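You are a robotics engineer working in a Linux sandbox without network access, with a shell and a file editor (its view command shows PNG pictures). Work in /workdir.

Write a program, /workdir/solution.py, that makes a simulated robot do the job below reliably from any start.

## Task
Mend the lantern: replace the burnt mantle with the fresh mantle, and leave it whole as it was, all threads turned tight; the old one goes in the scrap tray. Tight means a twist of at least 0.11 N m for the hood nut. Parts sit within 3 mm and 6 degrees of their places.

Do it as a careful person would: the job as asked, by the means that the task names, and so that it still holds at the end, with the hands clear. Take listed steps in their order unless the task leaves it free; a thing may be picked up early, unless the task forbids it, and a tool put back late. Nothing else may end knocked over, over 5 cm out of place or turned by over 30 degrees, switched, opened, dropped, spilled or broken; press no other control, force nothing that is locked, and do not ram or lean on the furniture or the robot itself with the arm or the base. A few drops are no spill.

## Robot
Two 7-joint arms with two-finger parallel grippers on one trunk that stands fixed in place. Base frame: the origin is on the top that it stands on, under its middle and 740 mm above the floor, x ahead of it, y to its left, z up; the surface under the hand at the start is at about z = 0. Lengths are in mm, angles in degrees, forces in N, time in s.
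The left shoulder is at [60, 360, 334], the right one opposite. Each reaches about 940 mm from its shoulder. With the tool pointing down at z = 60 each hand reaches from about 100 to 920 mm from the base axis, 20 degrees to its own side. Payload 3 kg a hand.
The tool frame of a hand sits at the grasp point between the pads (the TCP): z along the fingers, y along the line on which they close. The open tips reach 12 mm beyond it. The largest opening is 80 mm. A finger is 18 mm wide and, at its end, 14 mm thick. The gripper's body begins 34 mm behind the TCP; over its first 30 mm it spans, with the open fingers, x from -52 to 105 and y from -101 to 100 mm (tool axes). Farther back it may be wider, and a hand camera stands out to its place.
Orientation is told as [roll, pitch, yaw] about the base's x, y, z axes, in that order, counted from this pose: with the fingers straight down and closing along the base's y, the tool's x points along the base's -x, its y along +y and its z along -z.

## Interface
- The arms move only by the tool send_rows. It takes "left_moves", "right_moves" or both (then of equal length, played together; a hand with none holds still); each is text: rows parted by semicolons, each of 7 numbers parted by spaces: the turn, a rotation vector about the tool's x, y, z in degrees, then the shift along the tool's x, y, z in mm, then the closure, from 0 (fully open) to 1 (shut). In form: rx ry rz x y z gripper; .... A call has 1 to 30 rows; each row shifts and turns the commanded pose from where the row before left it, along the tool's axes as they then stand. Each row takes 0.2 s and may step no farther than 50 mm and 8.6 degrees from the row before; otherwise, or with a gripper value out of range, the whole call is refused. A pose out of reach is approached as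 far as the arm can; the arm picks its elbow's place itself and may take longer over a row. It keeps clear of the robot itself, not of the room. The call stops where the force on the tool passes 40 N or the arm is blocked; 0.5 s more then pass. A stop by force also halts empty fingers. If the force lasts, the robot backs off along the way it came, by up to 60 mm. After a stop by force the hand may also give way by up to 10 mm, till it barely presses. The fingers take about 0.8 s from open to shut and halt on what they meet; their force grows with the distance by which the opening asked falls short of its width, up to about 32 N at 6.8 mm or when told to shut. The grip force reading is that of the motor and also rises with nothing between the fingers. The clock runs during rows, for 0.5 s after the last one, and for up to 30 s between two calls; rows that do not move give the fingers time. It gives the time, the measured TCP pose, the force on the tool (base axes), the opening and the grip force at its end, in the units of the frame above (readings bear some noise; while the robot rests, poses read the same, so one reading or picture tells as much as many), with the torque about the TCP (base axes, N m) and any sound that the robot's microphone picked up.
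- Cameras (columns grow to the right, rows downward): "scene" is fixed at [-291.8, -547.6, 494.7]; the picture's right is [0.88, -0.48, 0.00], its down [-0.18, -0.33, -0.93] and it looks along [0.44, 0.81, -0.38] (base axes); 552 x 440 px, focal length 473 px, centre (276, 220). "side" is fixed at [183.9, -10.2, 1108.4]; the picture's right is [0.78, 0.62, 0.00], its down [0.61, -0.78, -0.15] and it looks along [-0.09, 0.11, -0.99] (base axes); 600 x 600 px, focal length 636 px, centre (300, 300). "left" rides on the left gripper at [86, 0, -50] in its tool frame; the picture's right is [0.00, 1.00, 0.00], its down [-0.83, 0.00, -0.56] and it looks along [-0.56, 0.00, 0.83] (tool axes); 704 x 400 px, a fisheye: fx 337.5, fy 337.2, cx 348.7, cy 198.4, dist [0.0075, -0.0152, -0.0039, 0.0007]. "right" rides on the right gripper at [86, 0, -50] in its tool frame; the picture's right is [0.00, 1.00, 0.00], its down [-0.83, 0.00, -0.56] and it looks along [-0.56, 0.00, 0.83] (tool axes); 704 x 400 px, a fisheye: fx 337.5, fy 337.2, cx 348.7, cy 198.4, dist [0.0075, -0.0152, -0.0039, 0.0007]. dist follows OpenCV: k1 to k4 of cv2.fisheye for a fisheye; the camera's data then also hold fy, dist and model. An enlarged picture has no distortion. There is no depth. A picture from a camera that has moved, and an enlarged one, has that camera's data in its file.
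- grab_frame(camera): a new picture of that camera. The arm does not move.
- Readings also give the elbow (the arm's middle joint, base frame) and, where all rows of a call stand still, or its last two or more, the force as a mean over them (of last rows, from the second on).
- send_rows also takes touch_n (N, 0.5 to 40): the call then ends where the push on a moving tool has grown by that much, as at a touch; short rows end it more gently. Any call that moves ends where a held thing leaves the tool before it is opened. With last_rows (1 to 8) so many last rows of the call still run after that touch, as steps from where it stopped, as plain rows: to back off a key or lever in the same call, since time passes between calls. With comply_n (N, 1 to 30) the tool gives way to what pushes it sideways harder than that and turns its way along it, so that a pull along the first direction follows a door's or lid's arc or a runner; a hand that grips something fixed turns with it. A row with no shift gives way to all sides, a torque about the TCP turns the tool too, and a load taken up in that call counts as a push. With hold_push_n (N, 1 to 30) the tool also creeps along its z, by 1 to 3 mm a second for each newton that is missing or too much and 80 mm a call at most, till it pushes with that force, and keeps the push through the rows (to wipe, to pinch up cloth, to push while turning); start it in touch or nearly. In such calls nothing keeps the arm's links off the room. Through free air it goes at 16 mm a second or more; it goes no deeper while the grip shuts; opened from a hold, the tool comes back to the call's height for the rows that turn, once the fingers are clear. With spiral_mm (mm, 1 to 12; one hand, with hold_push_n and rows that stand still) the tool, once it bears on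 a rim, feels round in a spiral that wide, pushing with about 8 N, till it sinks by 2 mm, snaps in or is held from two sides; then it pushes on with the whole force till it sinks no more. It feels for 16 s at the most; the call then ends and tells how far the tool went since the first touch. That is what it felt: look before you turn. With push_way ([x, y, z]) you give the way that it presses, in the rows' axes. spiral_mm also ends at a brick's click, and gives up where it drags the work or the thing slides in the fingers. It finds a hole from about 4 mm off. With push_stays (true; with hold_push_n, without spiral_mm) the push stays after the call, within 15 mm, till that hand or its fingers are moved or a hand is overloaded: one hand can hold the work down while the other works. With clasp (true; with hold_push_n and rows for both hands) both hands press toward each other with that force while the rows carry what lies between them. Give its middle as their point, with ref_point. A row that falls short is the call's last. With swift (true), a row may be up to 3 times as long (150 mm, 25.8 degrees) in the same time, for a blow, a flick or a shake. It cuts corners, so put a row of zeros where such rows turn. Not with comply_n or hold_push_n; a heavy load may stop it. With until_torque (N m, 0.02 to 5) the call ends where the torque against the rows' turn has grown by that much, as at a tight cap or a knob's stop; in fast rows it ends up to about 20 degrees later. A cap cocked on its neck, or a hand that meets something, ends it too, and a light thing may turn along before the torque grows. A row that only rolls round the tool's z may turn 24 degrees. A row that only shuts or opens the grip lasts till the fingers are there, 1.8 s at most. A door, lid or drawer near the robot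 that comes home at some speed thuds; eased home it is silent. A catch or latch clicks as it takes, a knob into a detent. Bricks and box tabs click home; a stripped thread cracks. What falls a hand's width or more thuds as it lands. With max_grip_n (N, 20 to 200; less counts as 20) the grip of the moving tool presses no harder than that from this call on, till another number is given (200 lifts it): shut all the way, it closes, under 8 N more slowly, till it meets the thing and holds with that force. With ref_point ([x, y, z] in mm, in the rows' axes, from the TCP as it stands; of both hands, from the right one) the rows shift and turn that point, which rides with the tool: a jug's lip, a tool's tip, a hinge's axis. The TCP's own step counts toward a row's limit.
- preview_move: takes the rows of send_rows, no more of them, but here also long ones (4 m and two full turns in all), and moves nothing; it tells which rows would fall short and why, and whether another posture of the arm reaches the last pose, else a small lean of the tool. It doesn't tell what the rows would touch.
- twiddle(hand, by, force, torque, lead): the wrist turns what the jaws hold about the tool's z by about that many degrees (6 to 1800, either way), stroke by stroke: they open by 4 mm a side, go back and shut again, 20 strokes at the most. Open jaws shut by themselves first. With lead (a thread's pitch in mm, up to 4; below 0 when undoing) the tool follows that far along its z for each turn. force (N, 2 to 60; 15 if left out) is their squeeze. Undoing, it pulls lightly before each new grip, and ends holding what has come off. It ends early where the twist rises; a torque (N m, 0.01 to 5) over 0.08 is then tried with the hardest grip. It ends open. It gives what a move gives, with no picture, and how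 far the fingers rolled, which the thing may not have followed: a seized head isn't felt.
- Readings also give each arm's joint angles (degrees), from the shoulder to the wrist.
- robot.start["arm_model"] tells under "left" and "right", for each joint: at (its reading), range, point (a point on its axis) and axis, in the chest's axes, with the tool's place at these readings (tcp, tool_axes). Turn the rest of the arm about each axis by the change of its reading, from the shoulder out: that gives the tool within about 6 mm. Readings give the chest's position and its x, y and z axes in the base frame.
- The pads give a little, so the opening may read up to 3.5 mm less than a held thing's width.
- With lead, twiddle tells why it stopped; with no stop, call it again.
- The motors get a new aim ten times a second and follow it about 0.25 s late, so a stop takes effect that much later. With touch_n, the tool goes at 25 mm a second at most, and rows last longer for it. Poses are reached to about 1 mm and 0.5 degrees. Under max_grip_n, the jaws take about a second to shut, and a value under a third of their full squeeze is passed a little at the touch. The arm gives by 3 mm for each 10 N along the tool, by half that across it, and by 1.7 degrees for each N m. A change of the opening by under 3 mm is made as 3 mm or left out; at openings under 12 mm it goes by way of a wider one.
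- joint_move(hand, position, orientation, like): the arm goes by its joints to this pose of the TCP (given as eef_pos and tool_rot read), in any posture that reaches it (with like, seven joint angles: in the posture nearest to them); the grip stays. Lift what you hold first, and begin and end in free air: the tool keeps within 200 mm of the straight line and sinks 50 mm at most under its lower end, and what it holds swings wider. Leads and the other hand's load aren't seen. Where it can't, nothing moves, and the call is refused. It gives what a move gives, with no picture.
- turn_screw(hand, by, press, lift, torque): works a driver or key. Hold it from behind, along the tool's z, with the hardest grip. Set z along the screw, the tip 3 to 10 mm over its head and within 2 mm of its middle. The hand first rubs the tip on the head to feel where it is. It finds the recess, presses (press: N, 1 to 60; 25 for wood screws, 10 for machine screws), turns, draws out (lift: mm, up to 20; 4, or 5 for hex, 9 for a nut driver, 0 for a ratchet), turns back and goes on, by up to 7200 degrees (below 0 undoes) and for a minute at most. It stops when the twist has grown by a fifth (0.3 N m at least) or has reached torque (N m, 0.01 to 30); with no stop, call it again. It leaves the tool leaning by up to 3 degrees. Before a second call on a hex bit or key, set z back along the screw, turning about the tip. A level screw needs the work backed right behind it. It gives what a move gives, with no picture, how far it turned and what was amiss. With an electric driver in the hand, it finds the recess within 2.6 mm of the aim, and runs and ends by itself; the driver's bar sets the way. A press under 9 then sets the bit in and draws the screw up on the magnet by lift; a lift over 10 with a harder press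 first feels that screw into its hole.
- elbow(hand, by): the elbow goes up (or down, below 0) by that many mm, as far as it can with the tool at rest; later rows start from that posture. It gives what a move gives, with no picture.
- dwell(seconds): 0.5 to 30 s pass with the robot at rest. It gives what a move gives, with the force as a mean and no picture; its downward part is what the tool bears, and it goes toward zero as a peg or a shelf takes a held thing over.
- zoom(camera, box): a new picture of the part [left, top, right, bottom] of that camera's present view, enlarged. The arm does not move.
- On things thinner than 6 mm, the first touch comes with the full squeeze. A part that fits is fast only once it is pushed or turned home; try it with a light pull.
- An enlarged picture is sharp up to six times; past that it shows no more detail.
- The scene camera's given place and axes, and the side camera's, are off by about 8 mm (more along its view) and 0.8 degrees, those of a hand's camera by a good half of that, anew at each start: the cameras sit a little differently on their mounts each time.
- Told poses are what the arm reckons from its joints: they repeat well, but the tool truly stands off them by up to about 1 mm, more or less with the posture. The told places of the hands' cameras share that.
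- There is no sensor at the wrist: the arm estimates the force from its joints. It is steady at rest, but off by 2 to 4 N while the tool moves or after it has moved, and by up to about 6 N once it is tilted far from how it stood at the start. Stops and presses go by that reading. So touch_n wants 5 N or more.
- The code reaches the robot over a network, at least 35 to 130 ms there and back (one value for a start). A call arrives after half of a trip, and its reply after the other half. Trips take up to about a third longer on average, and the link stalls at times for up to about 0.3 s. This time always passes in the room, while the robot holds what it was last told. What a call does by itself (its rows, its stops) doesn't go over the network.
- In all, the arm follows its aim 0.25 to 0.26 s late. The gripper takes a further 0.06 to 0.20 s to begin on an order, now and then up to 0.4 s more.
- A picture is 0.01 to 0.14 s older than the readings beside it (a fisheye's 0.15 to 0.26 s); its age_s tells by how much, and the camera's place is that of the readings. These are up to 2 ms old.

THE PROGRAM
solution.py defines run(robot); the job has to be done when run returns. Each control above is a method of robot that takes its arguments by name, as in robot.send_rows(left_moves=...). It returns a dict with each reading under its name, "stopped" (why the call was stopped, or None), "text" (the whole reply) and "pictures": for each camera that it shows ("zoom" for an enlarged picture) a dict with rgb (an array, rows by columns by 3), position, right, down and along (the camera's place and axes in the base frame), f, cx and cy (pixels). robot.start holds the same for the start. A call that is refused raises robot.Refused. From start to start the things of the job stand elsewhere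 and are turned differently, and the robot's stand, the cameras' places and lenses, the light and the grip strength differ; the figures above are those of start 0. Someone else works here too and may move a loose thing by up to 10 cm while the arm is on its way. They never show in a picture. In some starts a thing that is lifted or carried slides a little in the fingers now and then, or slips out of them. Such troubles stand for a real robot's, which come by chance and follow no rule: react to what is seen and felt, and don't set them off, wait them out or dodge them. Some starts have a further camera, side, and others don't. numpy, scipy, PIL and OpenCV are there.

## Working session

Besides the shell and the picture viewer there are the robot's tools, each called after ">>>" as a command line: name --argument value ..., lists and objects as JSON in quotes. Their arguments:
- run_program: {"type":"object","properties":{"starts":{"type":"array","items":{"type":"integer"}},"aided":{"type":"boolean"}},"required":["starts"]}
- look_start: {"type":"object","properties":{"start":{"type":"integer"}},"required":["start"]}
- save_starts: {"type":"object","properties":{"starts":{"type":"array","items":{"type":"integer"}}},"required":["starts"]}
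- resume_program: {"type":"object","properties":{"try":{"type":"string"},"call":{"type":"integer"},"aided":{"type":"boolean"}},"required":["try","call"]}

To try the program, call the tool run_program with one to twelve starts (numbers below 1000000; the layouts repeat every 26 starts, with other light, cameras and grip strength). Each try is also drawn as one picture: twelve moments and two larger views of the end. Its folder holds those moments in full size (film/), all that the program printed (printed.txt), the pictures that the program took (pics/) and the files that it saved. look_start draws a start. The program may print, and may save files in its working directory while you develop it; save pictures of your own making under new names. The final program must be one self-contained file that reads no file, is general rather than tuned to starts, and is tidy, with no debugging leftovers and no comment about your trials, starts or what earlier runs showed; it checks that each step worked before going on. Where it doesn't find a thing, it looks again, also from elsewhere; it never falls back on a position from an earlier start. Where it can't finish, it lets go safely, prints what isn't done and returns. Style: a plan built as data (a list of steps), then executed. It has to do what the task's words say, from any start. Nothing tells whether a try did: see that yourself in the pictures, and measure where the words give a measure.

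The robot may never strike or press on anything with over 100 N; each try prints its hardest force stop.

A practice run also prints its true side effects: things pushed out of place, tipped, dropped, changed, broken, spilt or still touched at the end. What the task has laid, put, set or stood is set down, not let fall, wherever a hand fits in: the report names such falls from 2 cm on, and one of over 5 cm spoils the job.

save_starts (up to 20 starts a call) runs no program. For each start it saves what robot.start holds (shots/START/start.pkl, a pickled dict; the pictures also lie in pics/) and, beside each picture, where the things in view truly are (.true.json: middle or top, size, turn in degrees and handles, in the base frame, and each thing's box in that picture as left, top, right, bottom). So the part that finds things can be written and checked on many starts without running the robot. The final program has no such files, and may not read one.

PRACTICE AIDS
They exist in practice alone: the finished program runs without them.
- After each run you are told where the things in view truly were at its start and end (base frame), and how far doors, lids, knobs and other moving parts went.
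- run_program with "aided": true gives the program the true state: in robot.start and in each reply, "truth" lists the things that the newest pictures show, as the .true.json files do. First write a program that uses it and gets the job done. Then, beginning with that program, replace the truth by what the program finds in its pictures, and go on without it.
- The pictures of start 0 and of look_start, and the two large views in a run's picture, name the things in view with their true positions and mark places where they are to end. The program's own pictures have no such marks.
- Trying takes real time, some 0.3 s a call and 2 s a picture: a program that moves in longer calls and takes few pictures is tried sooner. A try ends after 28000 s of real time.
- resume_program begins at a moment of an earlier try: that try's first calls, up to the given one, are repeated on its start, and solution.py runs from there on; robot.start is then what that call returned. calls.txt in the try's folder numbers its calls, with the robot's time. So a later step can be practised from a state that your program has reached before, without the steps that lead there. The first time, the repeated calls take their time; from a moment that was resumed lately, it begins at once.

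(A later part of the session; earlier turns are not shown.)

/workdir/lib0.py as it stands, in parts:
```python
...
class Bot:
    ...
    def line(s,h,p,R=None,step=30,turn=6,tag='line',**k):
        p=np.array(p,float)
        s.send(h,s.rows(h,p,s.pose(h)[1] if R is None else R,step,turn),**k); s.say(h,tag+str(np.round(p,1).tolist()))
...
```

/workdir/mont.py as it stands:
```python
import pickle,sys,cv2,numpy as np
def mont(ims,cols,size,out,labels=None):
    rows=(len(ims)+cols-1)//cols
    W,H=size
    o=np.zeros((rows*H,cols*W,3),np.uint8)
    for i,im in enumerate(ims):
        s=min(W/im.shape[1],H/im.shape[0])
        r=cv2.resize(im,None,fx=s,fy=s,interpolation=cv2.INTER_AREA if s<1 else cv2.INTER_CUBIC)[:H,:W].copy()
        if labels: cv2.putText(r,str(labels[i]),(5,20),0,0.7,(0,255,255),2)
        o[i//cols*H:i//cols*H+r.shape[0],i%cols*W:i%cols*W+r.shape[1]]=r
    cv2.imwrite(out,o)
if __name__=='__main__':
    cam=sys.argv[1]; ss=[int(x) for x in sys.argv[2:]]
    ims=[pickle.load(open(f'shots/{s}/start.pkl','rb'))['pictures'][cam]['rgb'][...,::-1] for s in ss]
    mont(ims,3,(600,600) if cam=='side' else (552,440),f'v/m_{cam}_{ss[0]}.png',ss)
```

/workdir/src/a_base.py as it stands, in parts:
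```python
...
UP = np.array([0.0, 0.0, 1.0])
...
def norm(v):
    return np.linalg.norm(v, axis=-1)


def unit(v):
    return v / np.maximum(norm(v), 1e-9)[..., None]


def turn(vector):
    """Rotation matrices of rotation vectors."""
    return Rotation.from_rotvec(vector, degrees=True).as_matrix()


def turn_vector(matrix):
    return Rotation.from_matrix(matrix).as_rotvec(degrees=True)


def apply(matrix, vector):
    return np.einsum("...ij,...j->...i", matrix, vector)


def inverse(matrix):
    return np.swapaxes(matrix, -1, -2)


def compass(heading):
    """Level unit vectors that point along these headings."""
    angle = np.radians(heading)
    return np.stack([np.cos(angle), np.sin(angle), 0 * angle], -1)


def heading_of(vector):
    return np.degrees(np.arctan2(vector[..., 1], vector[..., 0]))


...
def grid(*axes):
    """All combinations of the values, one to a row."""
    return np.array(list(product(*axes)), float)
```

```bash
cd /workdir; python3 - <<'E'
import cv2,glob
from mont import mont
ims=[];lab=[]
for s in (0,4,5,7,12):
    fs=[f for f in sorted(glob.glob(f'runs/018_start{s}/pics/*.png')) if '000_' not in f]
    for f in fs[:3]: ims.append(cv2.imread(f)); lab.append(f'{s} '+f.split('/')[-1])
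mont(ims,3,(634,360),'v/a.png',lab)
E
```

```text
(no output)
```

View /workdir/v/a.png

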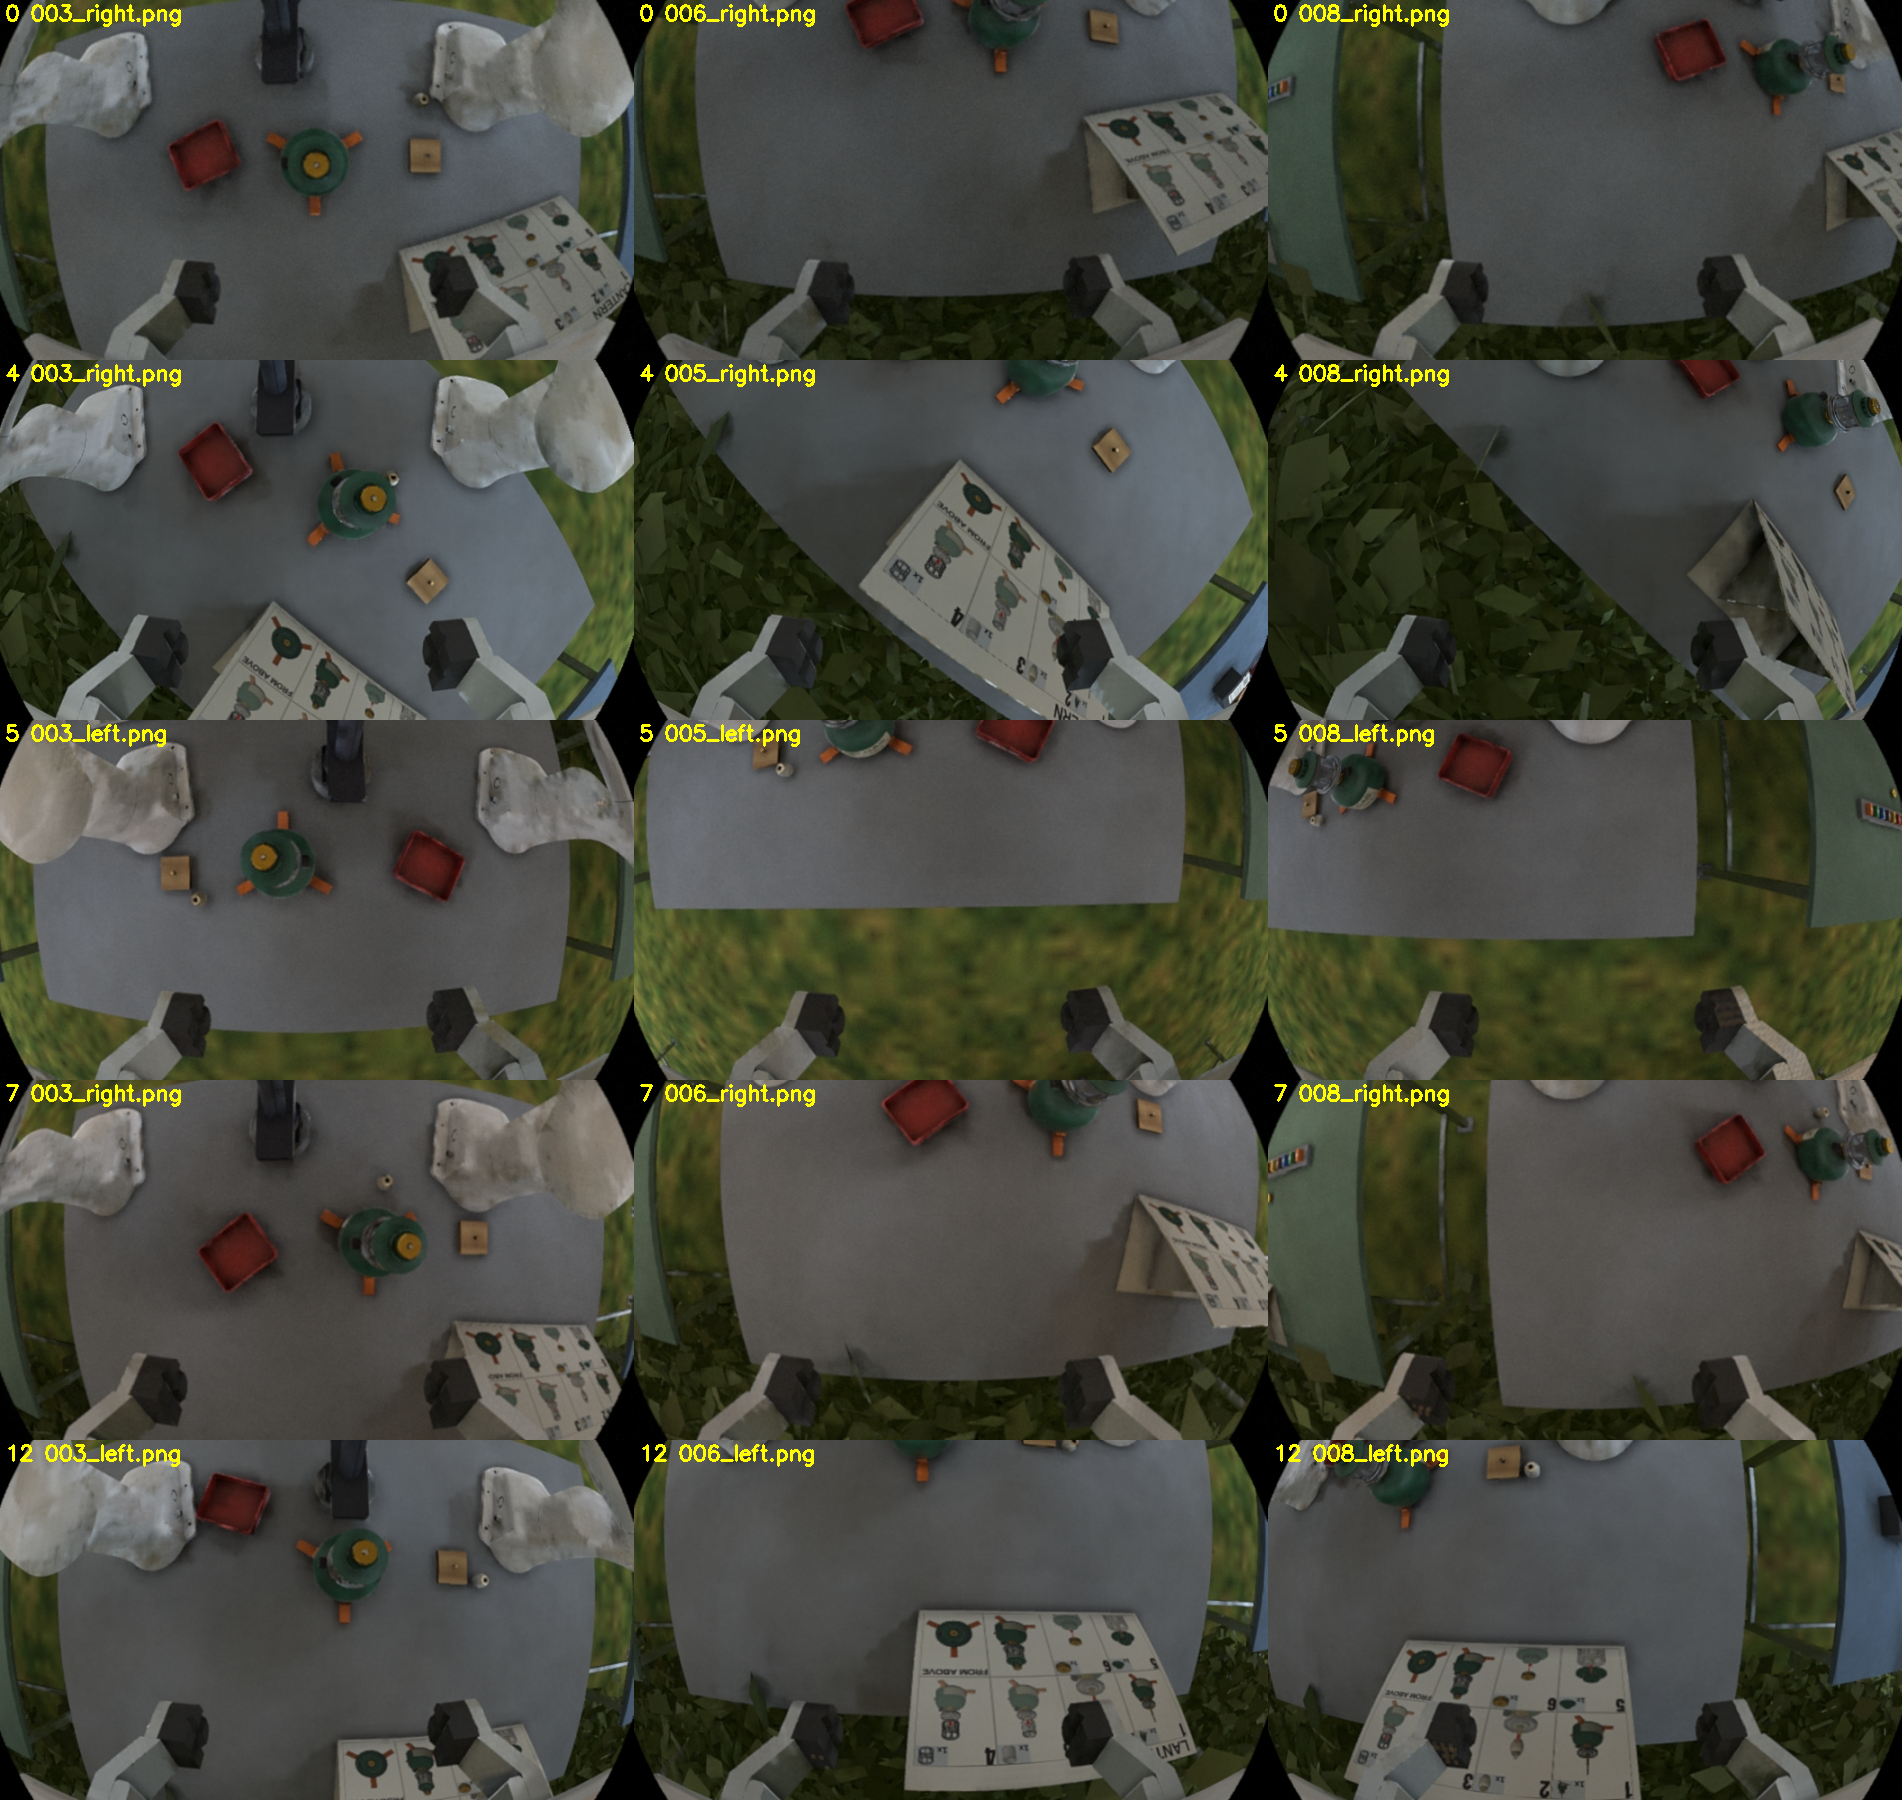

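```bash
cd /workdir; cat > dev.py <<'E'
import json,glob,cv2,numpy as np,os,pickle
def load(f):
    c=json.load(open(f[:-3]+'json')); c={k:(np.array(v,float) if isinstance(v,list) else v) for k,v in c.items()}
    c['rgb']=cv2.imread(f)[...,::-1].copy(); return c
def pics(d,pat='*'):
    return [f for f in sorted(glob.glob(f'{d}/pics/{pat}.png'),key=lambda f:int(os.path.basename(f).split('_')[0])) if not os.path.basename(f).startswith('000')]
E
python3 - <<'E'
from dev import *
from mont import mont
def proj(c,P):
    d=P-c['position']; x,y,z=d@c['right'],d@c['down'],d@c['along']
    r=np.hypot(x,y)+1e-9; th=np.arctan2(r,z); k=c['dist']; td=th*(1+k[0]*th**2+k[1]*th**4+k[2]*th**6+k[3]*th**8)
    return (c['cx']+c['f']*td*x/r).astype('f4'),(c['cy']+c['fy']*td*y/r).astype('f4')
ims=[]
for s,i,z in ((0,0,0),(0,3,0),(12,0,0),(4,0,0)):
    c=load(pics(f'runs/018_start{s}')[i])
    X,Y=np.meshgrid(np.arange(-100,400,.7),np.arange(-450,450,.7),indexing='ij')
    im=cv2.remap(c['rgb'][...,::-1],*proj(c,np.stack([X,Y,0*X+z],-1)),cv2.INTER_CUBIC)
    im=np.clip(im*1.5,0,255).astype('u1')
    for v in range(-100,400,50): cv2.line(im,(0,int((v+100)/.7)),(1300,int((v+100)/.7)),(0,255,255) if v==0 else (0,120,120),1)
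    for v in range(-450,450,50): cv2.line(im,(int((v+450)/.7),0),(int((v+450)/.7),800),(0,255,255) if v==0 else (0,120,120),1)
    ims.append(im)
ims=ims[:3]+[cv2.imread(sorted(glob.glob('runs/018_start4/film/*'))[-1])]
mont(ims,2,(900,500),'v/a.png')
E
ls runs/018_start4/film
```

```text
00_0s.png
01_0s.png
02_6s.png
03_6s.png
04_6s.png
05_6s.png
06_13s.png
07_13s.png
08_13s.png
09_13s.png
10_16s.png
11_16s.png
```

View /workdir/v/a.png

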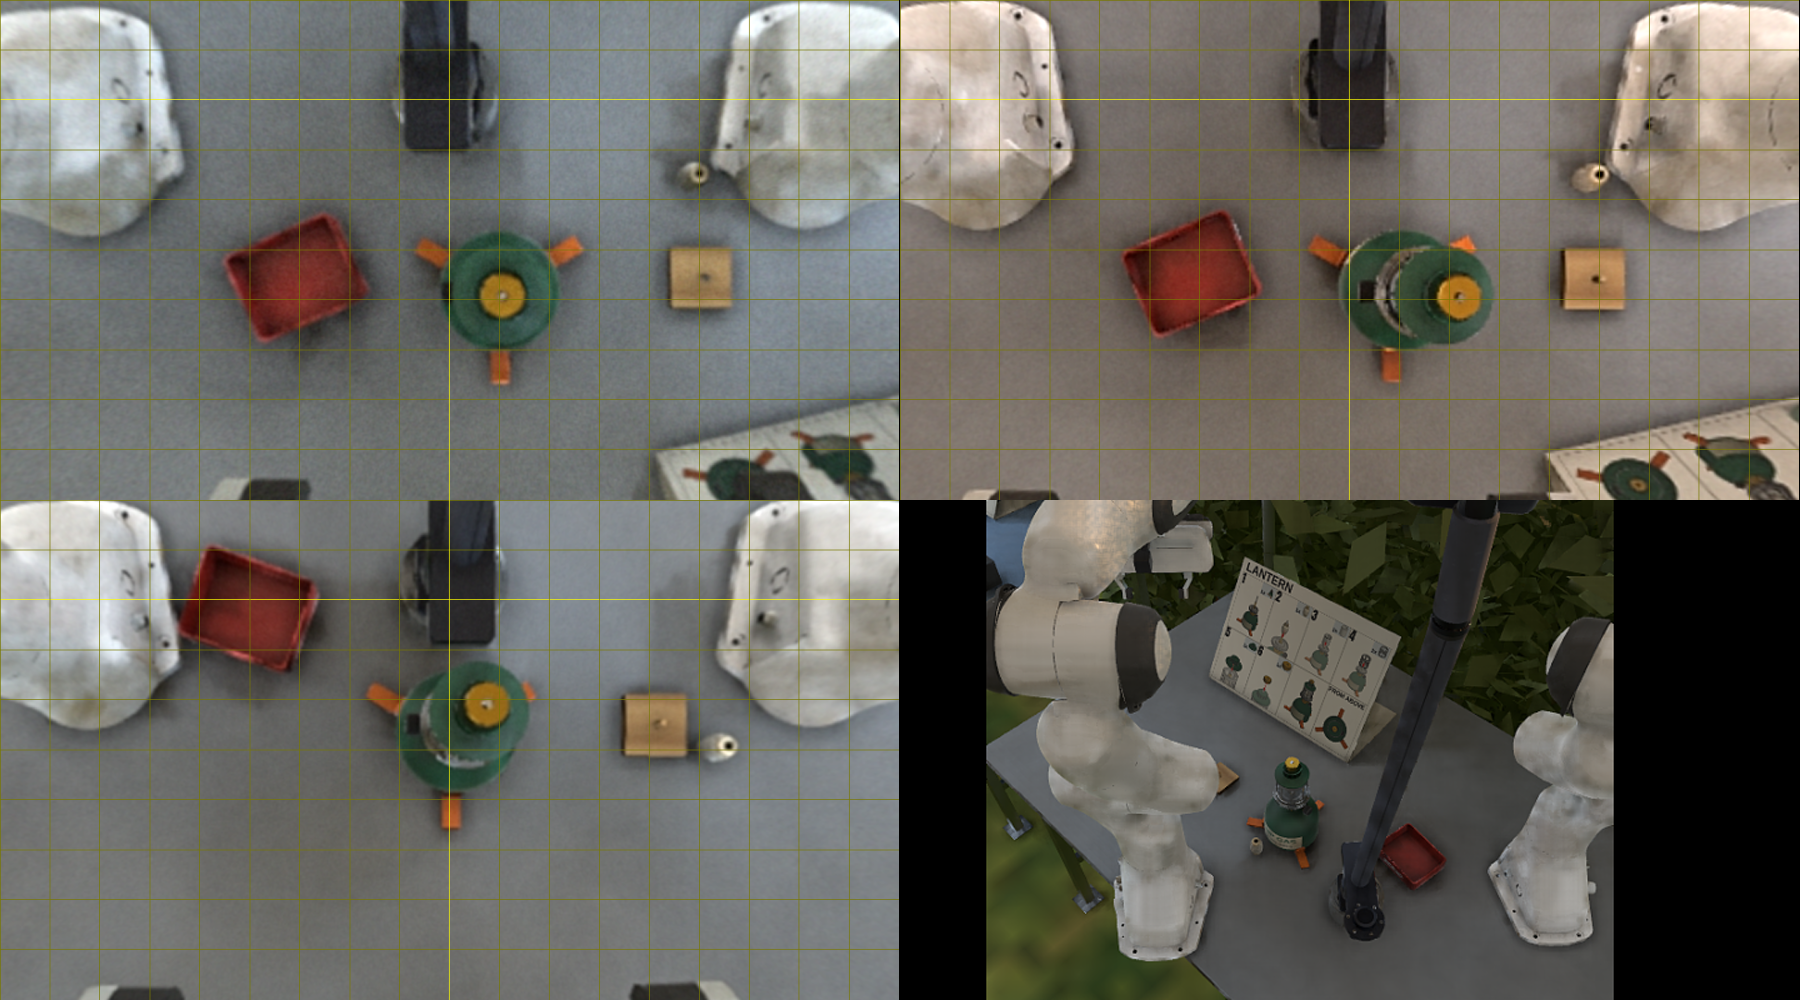

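View /workdir/runs/018_start4/film.png

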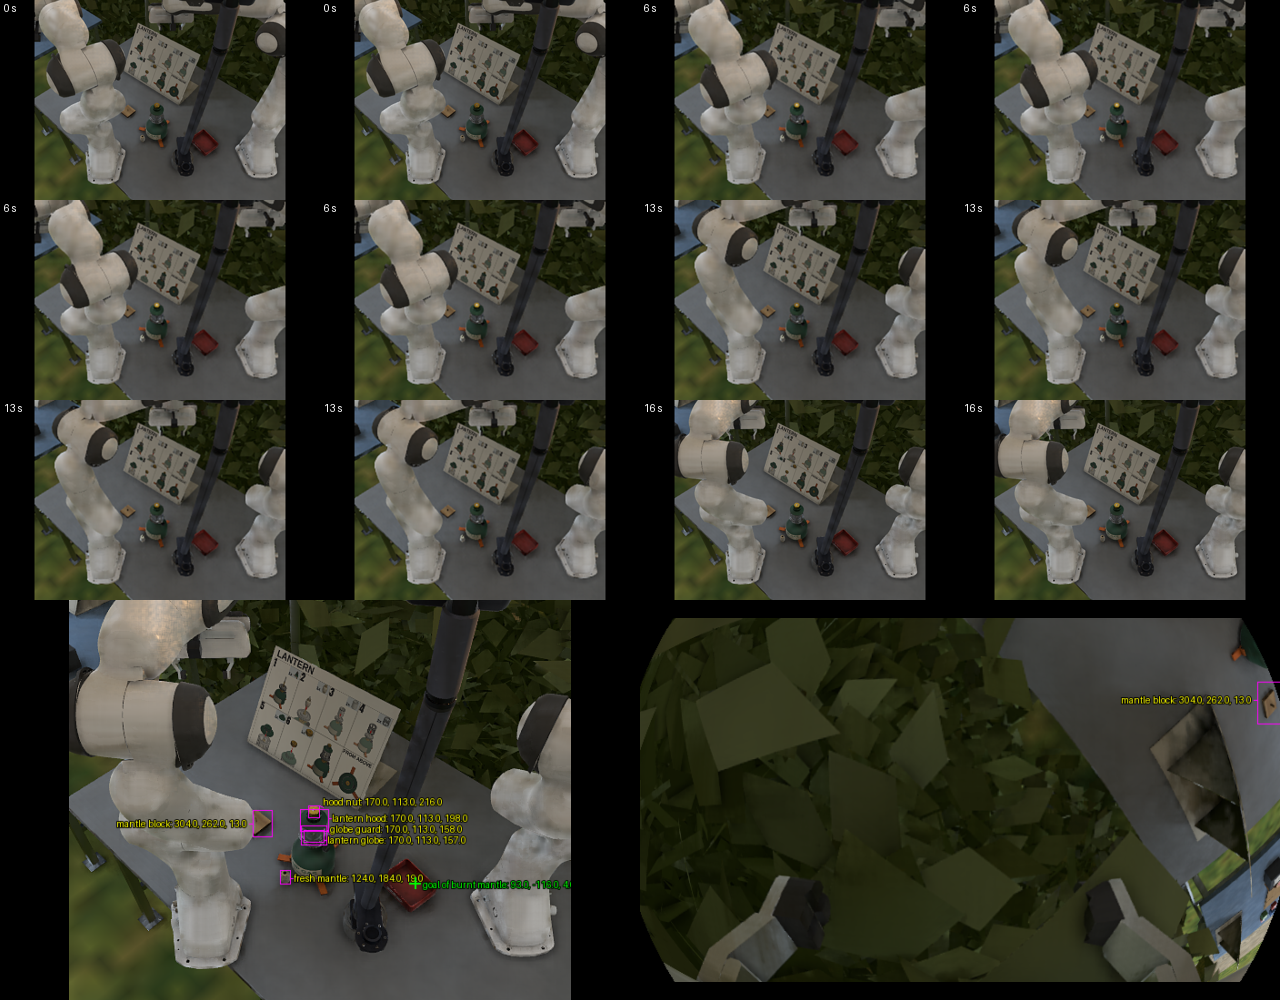

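```bash
cd /workdir/src && cat >> a_base.py <<'E'
@dataclass
class Pose:
    """A place with axes (the columns of `frame`), or many of them in arrays."""
    place: np.ndarray
    frame: np.ndarray

    def __matmul__(self, inner):
        return Pose(self.place + apply(self.frame, inner.place), self.frame @ inner.frame)

    def __getitem__(self, index):
        return Pose(self.place[index], self.frame[index])

    def undone(self):
        return Pose(-apply(inverse(self.frame), self.place), inverse(self.frame))

    def shifted(self, by):
        return Pose(self.place + by, self.frame)

    def local(self, points):
        return (points - self.place) @ self.frame

    def carry(self, points):
        """Where points, given in these axes, are in the base frame."""
        return self.place[..., None, :] + points @ inverse(self.frame)

    def towards(self, other, share):
        spin = turn(turn_vector(other.frame @ inverse(self.frame)) * share)
        return Pose(self.place + (other.place - self.place) * share, spin @ self.frame)

    @property
    def axis(self):
        return self.frame[..., 2]


def upright(place, heading=0.0):
    return Pose(np.array(place, float), turn(heading * UP))


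E
cat > c_see.py <<'E'
# ---------------------------------------------------------------------------- shapes and pictures

class Lathe:
    """A solid of revolution about z: closed (radius, height) sections, and the circles that show on it."""

    def __init__(self, sections, circles):
        self.sections = [np.array(section, float) for section in sections]
        self.circles = np.array(circles, float)
        corners = np.concatenate(self.sections + [self.circles])
        self.radius, self.height = corners.max(0)
        self.solid = np.zeros((int(self.height * 4) + 3, int(self.radius * 4) + 3), np.uint8)
        for section in self.sections:
            cv2.fillPoly(self.solid, [np.round(section * 4 + [0, 1]).astype(np.int32)], 1)
        self.solid = cv2.erode(self.solid, np.ones((3, 3)))

    def topped(self, other, height):
        lift = [0, height]
        return Lathe(self.sections + [section + lift for section in other.sections],
                     np.r_[self.circles, other.circles + lift])

    def outline(self, eye):
        """Points and directions of the edges that are seen from `eye`."""
        points, directions = [], []
        for radius, height in self.circles:
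            angles = np.linspace(0, 360, int(16 + 1.5 * radius), endpoint=False)
            points.append(radius * compass(angles) + height * UP)
            directions.append(compass(angles + 90))
        for section in self.sections:
            for a, b in zip(section, np.roll(section, -1, 0)):
                (outward, upward), count = unit(b - a), int(norm(b - a) / 3)
                across = upward * np.hypot(*eye[:2])
                grazing = upward * a[0] + outward * (eye[2] - a[1])
                if count and min(a[0], b[0]) > 0 and abs(grazing) < abs(across):
                    for side in (-1, 1):
                        radial = compass(heading_of(eye) + side * np.degrees(np.arccos(grazing / across)))
                        along = a + np.outer((np.arange(count) + 0.5) / count, b - a)
                        points.append(along @ [radial, UP])
                        directions.append(np.tile(outward * radial + upward * UP, (count, 1)))
        points, directions = np.concatenate(points), np.concatenate(directions)
        rays = points[:, None] + unit(eye - points)[:, None] * np.arange(1, 1.2 * self.height + self.radius, 1.5)[:, None]
        cells = [rays[..., 2] * 4 + 1, norm(rays[..., :2]) * 4]
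        seen = ~ndimage.map_coordinates(self.solid, cells, order=0).any(1)
        return points[seen], directions[seen]


class Slab:
    """A box that is known by the edges round its top."""

    def __init__(self, length, width, height):
        self.half, self.height = np.array([length, width]) / 2, height
        self.radius = norm(self.half)

    def outline(self, eye):
        corners = np.c_[self.half * [[1, 1], [-1, 1], [-1, -1], [1, -1]], np.full(4, self.height)]
        sides = np.roll(corners, -1, 0) - corners
        points = corners[:, None] + np.linspace(0.1, 0.9, 20)[:, None] * sides[:, None]
        return points.reshape(-1, 3), np.repeat(unit(sides), 20, 0)


class View:
    """A picture, with its camera's told place corrected by `mount`."""

    def __init__(self, picture, mount):
        self.picture = picture
        self.told = Pose(np.array(picture["position"], float),
                         np.array([picture["right"], picture["down"], picture["along"]], float).T)
        self.camera = self.told @ mount
        self.rgb = np.asarray(picture["rgb"], np.float32)
        self.size = np.array(self.rgb.shape[1::-1])
        self.edge_maps = {}

    def project(self, points):
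        picture, local = self.picture, self.camera.local(points)
        off_axis = np.maximum(norm(local[..., :2]), 1e-9)
        if picture.get("model") == "fisheye":
            angle = np.arctan2(off_axis, local[..., 2])
            reach = angle * np.polyval([*picture["dist"][::-1], 1], np.minimum(angle, 1.4) ** 2)
        else:
            reach = off_axis / np.maximum(local[..., 2], 1)
        focal = np.array([picture["f"], picture.get("fy", picture["f"])])
        return local[..., :2] * (reach / off_axis)[..., None] * focal + [picture["cx"], picture["cy"]]

    def pixels_per_mm(self, point):
        return norm(np.diff(self.project(point + np.outer([0, 1], self.camera.frame[:, 0])), axis=0))[0]

    def shows(self, pixels):
        return ((pixels > 1) & (pixels < self.size - 2)).all(-1)

    def edges(self, blur):
        """Edge strength, evened out for contrast, along twice the gradient's angle."""
        blur = round(max(blur, 1.0), 1)
        if blur not in self.edge_maps:
            smooth = cv2.GaussianBlur(self.rgb, (0, 0), blur)
            dx, dy = (cv2.Sobel(smooth, cv2.CV_32F, *order) * (blur / 8) for order in ((1, 0), (0, 1)))
            xx, yy, xy = (dx * dx).sum(2), (dy * dy).sum(2), (dx * dy).sum(2)
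            energy = xx + yy
            level = 0.5 * energy + 1.5 * cv2.GaussianBlur(energy, (0, 0), 2 * blur) + 2 * np.median(energy) + 0.5
            self.edge_maps[blur] = np.dstack([(xx - yy) / level, 2 * xy / level])
        return self.edge_maps[blur]

    def agreement(self, outline, poses, blur):
        """How well the picture's edges bear out an outline at each pose, from about 0 to 1."""
        points, directions = outline
        pixels = self.project(poses.carry(points))
        along = unit(self.project(poses.carry(points + 0.1 * directions)) - pixels)
        edges = sample(self.edges(blur * self.pixels_per_mm(poses.place.mean(0))), pixels)
        fit = edges[..., 0] * (along[..., 1] ** 2 - along[..., 0] ** 2) - edges[..., 1] * 2 * along.prod(-1)
        shown = self.shows(pixels)
        return (fit * shown).sum(1) / np.maximum(shown.sum(1), 0.7 * len(points))


def sample(image, pixels):
    return cv2.remap(image, pixels.astype(np.float32), None, cv2.INTER_LINEAR)


def slide(view, shape, pose, reach, step):
    """The best of the level shifts of a pose, with its score."""
    span = np.arange(-(reach // step), reach // step + 1) * step
    shifts = grid(span, span, [0])
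    scores = view.agreement(shape.outline(pose.local(view.camera.place)), pose.shifted(shifts), 0.6 * step)
    return pose.shifted(shifts[np.argmax(scores)]), scores.max()


def refine(view, shape, pose, freedom, axes=np.eye(3), blurs=(1.0, 0.5, 0.25)):
    """The pose nearby that fits best, with its score.

    `freedom` tells how far it may well be off: along the three `axes`, then about them."""
    random, start = np.random.default_rng(0), pose
    middle = Pose(start.place + start.axis * shape.height / 2, axes)

    def nudged(steps):
        return middle @ Pose(steps[..., :3], turn(steps[..., 3:])) @ middle.undone() @ start

    mean, spread = np.zeros(6), 0.5 * np.eye(6)
    for blur in blurs:
        outline = shape.outline(pose.local(view.camera.place))
        for _ in range(7):
            trials = random.multivariate_normal(mean, spread, 100)
            scores = view.agreement(outline, nudged(trials * freedom), blur) - 0.003 * (trials ** 2).sum(1)
            best = trials[np.argsort(-scores)[:14]]
            spread = 0.35 * spread + 0.65 * (best - mean).T @ (best - mean) / len(best)
            mean = best.mean(0)
        pose, spread = nudged(mean * freedom), 2.5 * spread
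    return pose, view.agreement(outline, nudged(mean[None] * freedom), blurs[-1])[0]


E
cat > d_things.py <<'E'
NUT = Lathe([[(3.2, 0), (8, 0), (8, 4), (12.1, 4), (12.1, 13.3), (11.4, 14), (3.2, 14)]],
            [(12.1, 4), (11.4, 14), (3.2, 14)])
HOOD = Lathe([[(3.5, 0), (32, 0), (32, 2.5), (17, 10), (17, 21.3), (16.3, 22), (3.5, 22)]],
             [(32, 0), (32, 2.5), (17, 10), (16.3, 22), (3.5, 22)])
GUARD = Lathe([[(27, 0), (30, 0), (30, 8), (27, 8)], [(27, 47), (30, 47), (30, 58), (27, 58)]],
              [(27, 0), (30, 0), (30, 8), (27, 8), (27, 47), (30, 47), (30, 58), (27, 58)])
GLOBE = Lathe([], [(21, 0), (24, 0), (21, 55), (24, 55)])
MANTLE = Lathe([[(4.75, 0), (8.5, 0), (8.5, 5.5), (10.8, 8), (12.2, 14), (12.2, 24), (10.8, 30), (8.5, 32.5),
                 (8.5, 38), (4.75, 38)]], [(4.75, 0), (7.8, 0), (7.8, 38), (4.75, 38)])
BASE = Lathe([[(0, 8), (55, 8), (55, 65), (45, 85), (15, 100), (12, 124), (34.5, 124), (34.5, 134), (30.5, 134), (30.5, 129),
               (19.7, 129), (19.7, 136), (8, 136), (8, 140), (4, 140), (4, 184), (3, 184), (3, 224), (2, 225), (0, 225)]],
             [(34.5, 134), (30.5, 134), (19.7, 136), (8, 140), (4, 184), (2, 225)])
E
cd ..; cat >> dev.py <<'E'
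def source():
    g={}
    exec(compile(''.join(open(f).read() for f in sorted(glob.glob('/workdir/src/*.py'))),'sol','exec'),g); return g
def draw(view,shape,pose,scale=1.,gain=1.6,col=(0,0,255),im=None):
    if im is None: im=cv2.resize(np.clip(view.rgb[...,::-1]*gain,0,255).astype('u1'),None,fx=scale,fy=scale,interpolation=cv2.INTER_CUBIC)
    p,d=shape.outline(pose.local(view.camera.place))
    for u in view.project(pose.carry(p)):
        cv2.circle(im,tuple(int(x) for x in np.clip(((u+.5)*scale-.5)*8,-1e6,1e6)),10,col,-1,cv2.LINE_AA,3)
    return im
E
cat > t1.py <<'E'
from dev import *
from mont import mont
globals().update(source())
I=Pose(np.zeros(3),np.eye(3))
def fit(f,shape,p,reach=20,zs=(0,)):
    v=View(load(f'runs/{f}_zoom.png'.replace('/','_start1/pics/',2).replace('runs_start1/pics/','runs/')),I)
    side=abs(v.camera.frame[2,2])<0.7
    ax=v.camera.frame
    best=None
    pose=upright(p)
    sh=grid(np.arange(-reach,reach+1,1.5),np.arange(-reach,reach+1,1.5),[0])@ax.T
    sc=v.agreement(shape.outline(pose.local(v.camera.place)),pose.shifted(sh),1.)
    pose=pose.shifted(sh[sc.argmax()])
    pose,s=refine(v,shape,pose,np.array([1.5,1.5,4,0,0,0]),ax)
    print(f,pose.place.round(1),round(s,2),v.camera.place.round(0),round(v.pixels_per_mm(pose.place),1))
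    return draw(v,shape,pose)
if __name__=='__main__':
    ims=[fit('009/036',BASE.topped(HOOD,187),(190,50,0)),fit('009/072',BASE.topped(GUARD,129),(190,50,0)),fit('010/099',BASE.topped(MANTLE,140),(190,50,0)),
     fit('010/116',BASE,(190,50,0)),fit('010/120',BASE,(190,50,0)),fit('009/034',NUT,(190,50,216))]
    mont(ims,3,(660,660),'v/a.png')
E
python3 t1.py
```

```text
009/036 [190.8  49.1  -4.7] 0.1 [301. 330. 270.] 7.3
009/072 [189.4  46.   -5.3] 0.26 [301. 330. 270.] 4.9
010/099 [189.8  46.4  -5.5] 0.44 [301. 330. 270.] 5.0
010/116 [190.9  49.6  -4.5] 0.39 [301. 330. 270.] 4.6
010/120 [189.7  45.6  -5.2] 0.39 [301. 290. 170.] 7.2
009/034 [194.5  49.5 215.6] 0.22 [301. 330. 270.] 8.6
```

View /workdir/v/a.png

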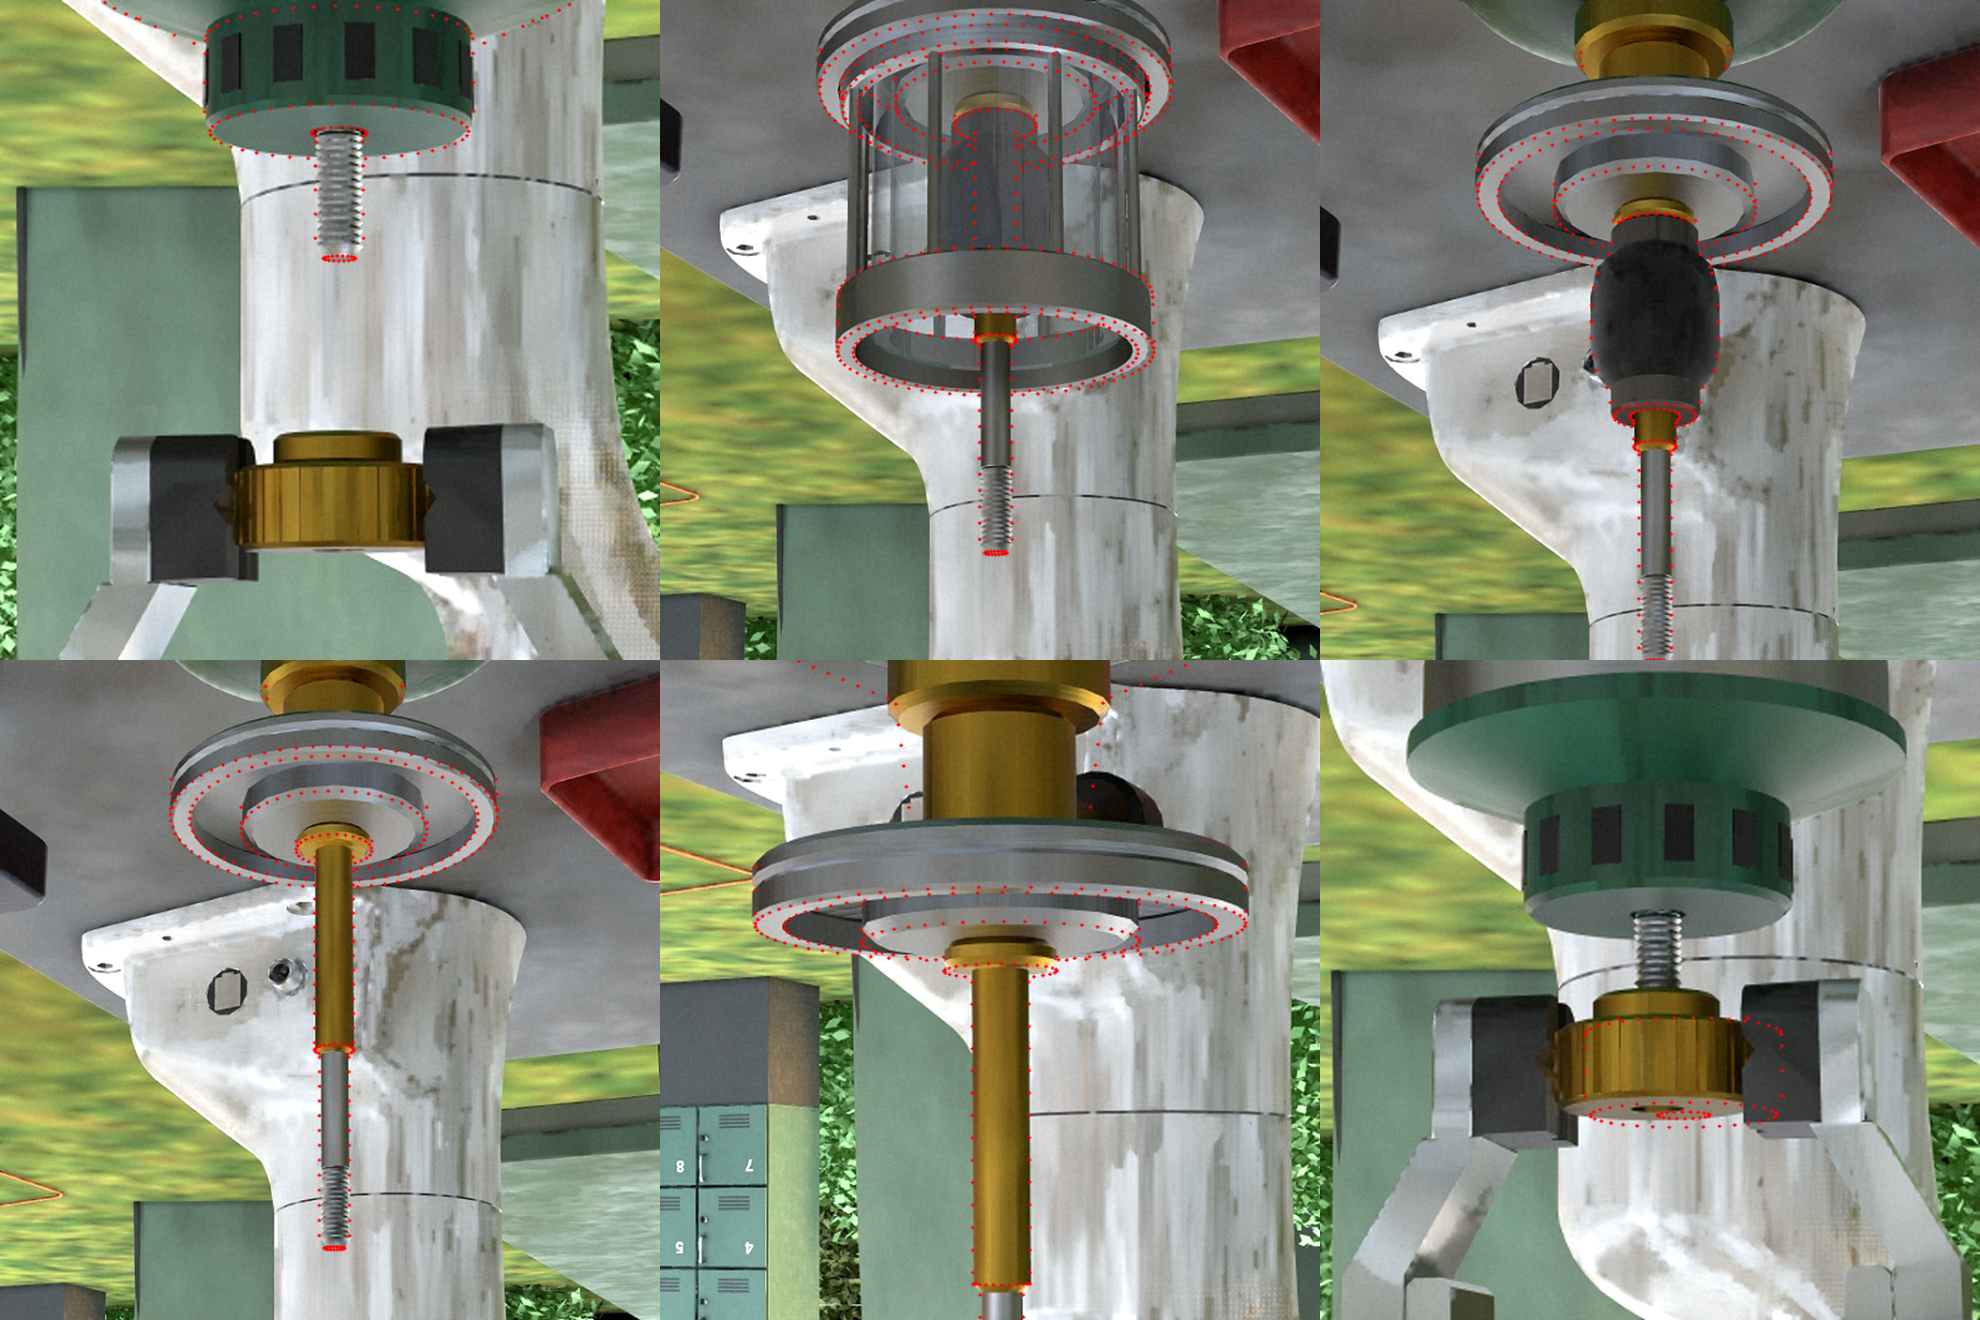

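```bash
cd /workdir; cat > t2.py <<'E'
from dev import *
from mont import mont
import time
globals().update(source())
I=Pose(np.zeros(3),np.eye(3))
def fit(f,shape,z,p=None):
    a,b=f.split('/'); v=View(load(f'runs/{a}_start1/pics/{b}_zoom.png'),I); t=time.time()
    if p is None:
        c=v.picture; d=v.camera.frame@np.array([(352-c['cx'])/c['f'],(352-c['cy'])/c['f'],1]); p=v.camera.place+d*(z+shape.height/2-v.camera.place[2])/d[2]
    pose=upright([p[0],p[1],z])
    pose,s0=slide(v,shape,pose,16,2)
    pose,s=refine(v,shape,pose,np.array([2,2,4,0,0,0]))
    print(f,pose.place.round(1),round(s0,2),round(s,2),round(v.pixels_per_mm(pose.place),1),'%.1fs'%(time.time()-t))
    return draw(v,shape,pose)[::-1,::-1]
if __name__=='__main__':
    L=(190,50)
    ims=[fit('009/041',NUT,241,L),fit('009/050',NUT,0),fit('009/053',BASE.topped(HOOD,187),0,L),fit('009/059',HOOD,242,L),fit('009/067',HOOD,0),fit('009/071',BASE.topped(GUARD,129),0,L),
    fit('010/089',GUARD,0),fit('010/107',GLOBE,0),fit('010/110',BASE.topped(MANTLE,140),0,L),fit('012/146',MANTLE,242,L),fit('012/164',GLOBE,243,L),fit('012/182',GUARD,239,L)]
    mont(ims,4,(500,500),'v/a.png')
E
python3 t2.py
```

```text
009/041 [193.5  56.1 244. ] 0.13 0.15 8.2 0.6s
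009/050 [ 328.2 -122.1    4.2] 0.61 0.67 9.8 0.7s
009/053 [190.1  55.1   1.4] 0.39 0.43 3.6 0.4s
009/059 [189.6  54.4 243.9] 0.37 0.51 6.8 0.5s
009/067 [329.2 -24.6   1.4] 0.54 0.6 7.1 0.6s
009/071 [190.2  55.   -3.5] 0.33 0.44 3.1 0.5s
010/089 [433.6 -94.   -4.2] 0.43 0.55 4.6 0.5s
010/107 [429.5  35.3  -4.3] 0.5 0.58 5.0 0.4s
010/110 [190.6  55.4   2.8] 0.37 0.48 3.4 0.5s
012/146 [189.   54.8 239.7] 0.54 0.64 7.5 0.5s
012/164 [190.5  55.9 240.1] 0.24 0.47 5.1 0.4s
012/182 [190.2  54.8 236.1] 0.38 0.55 5.0 0.5s
```

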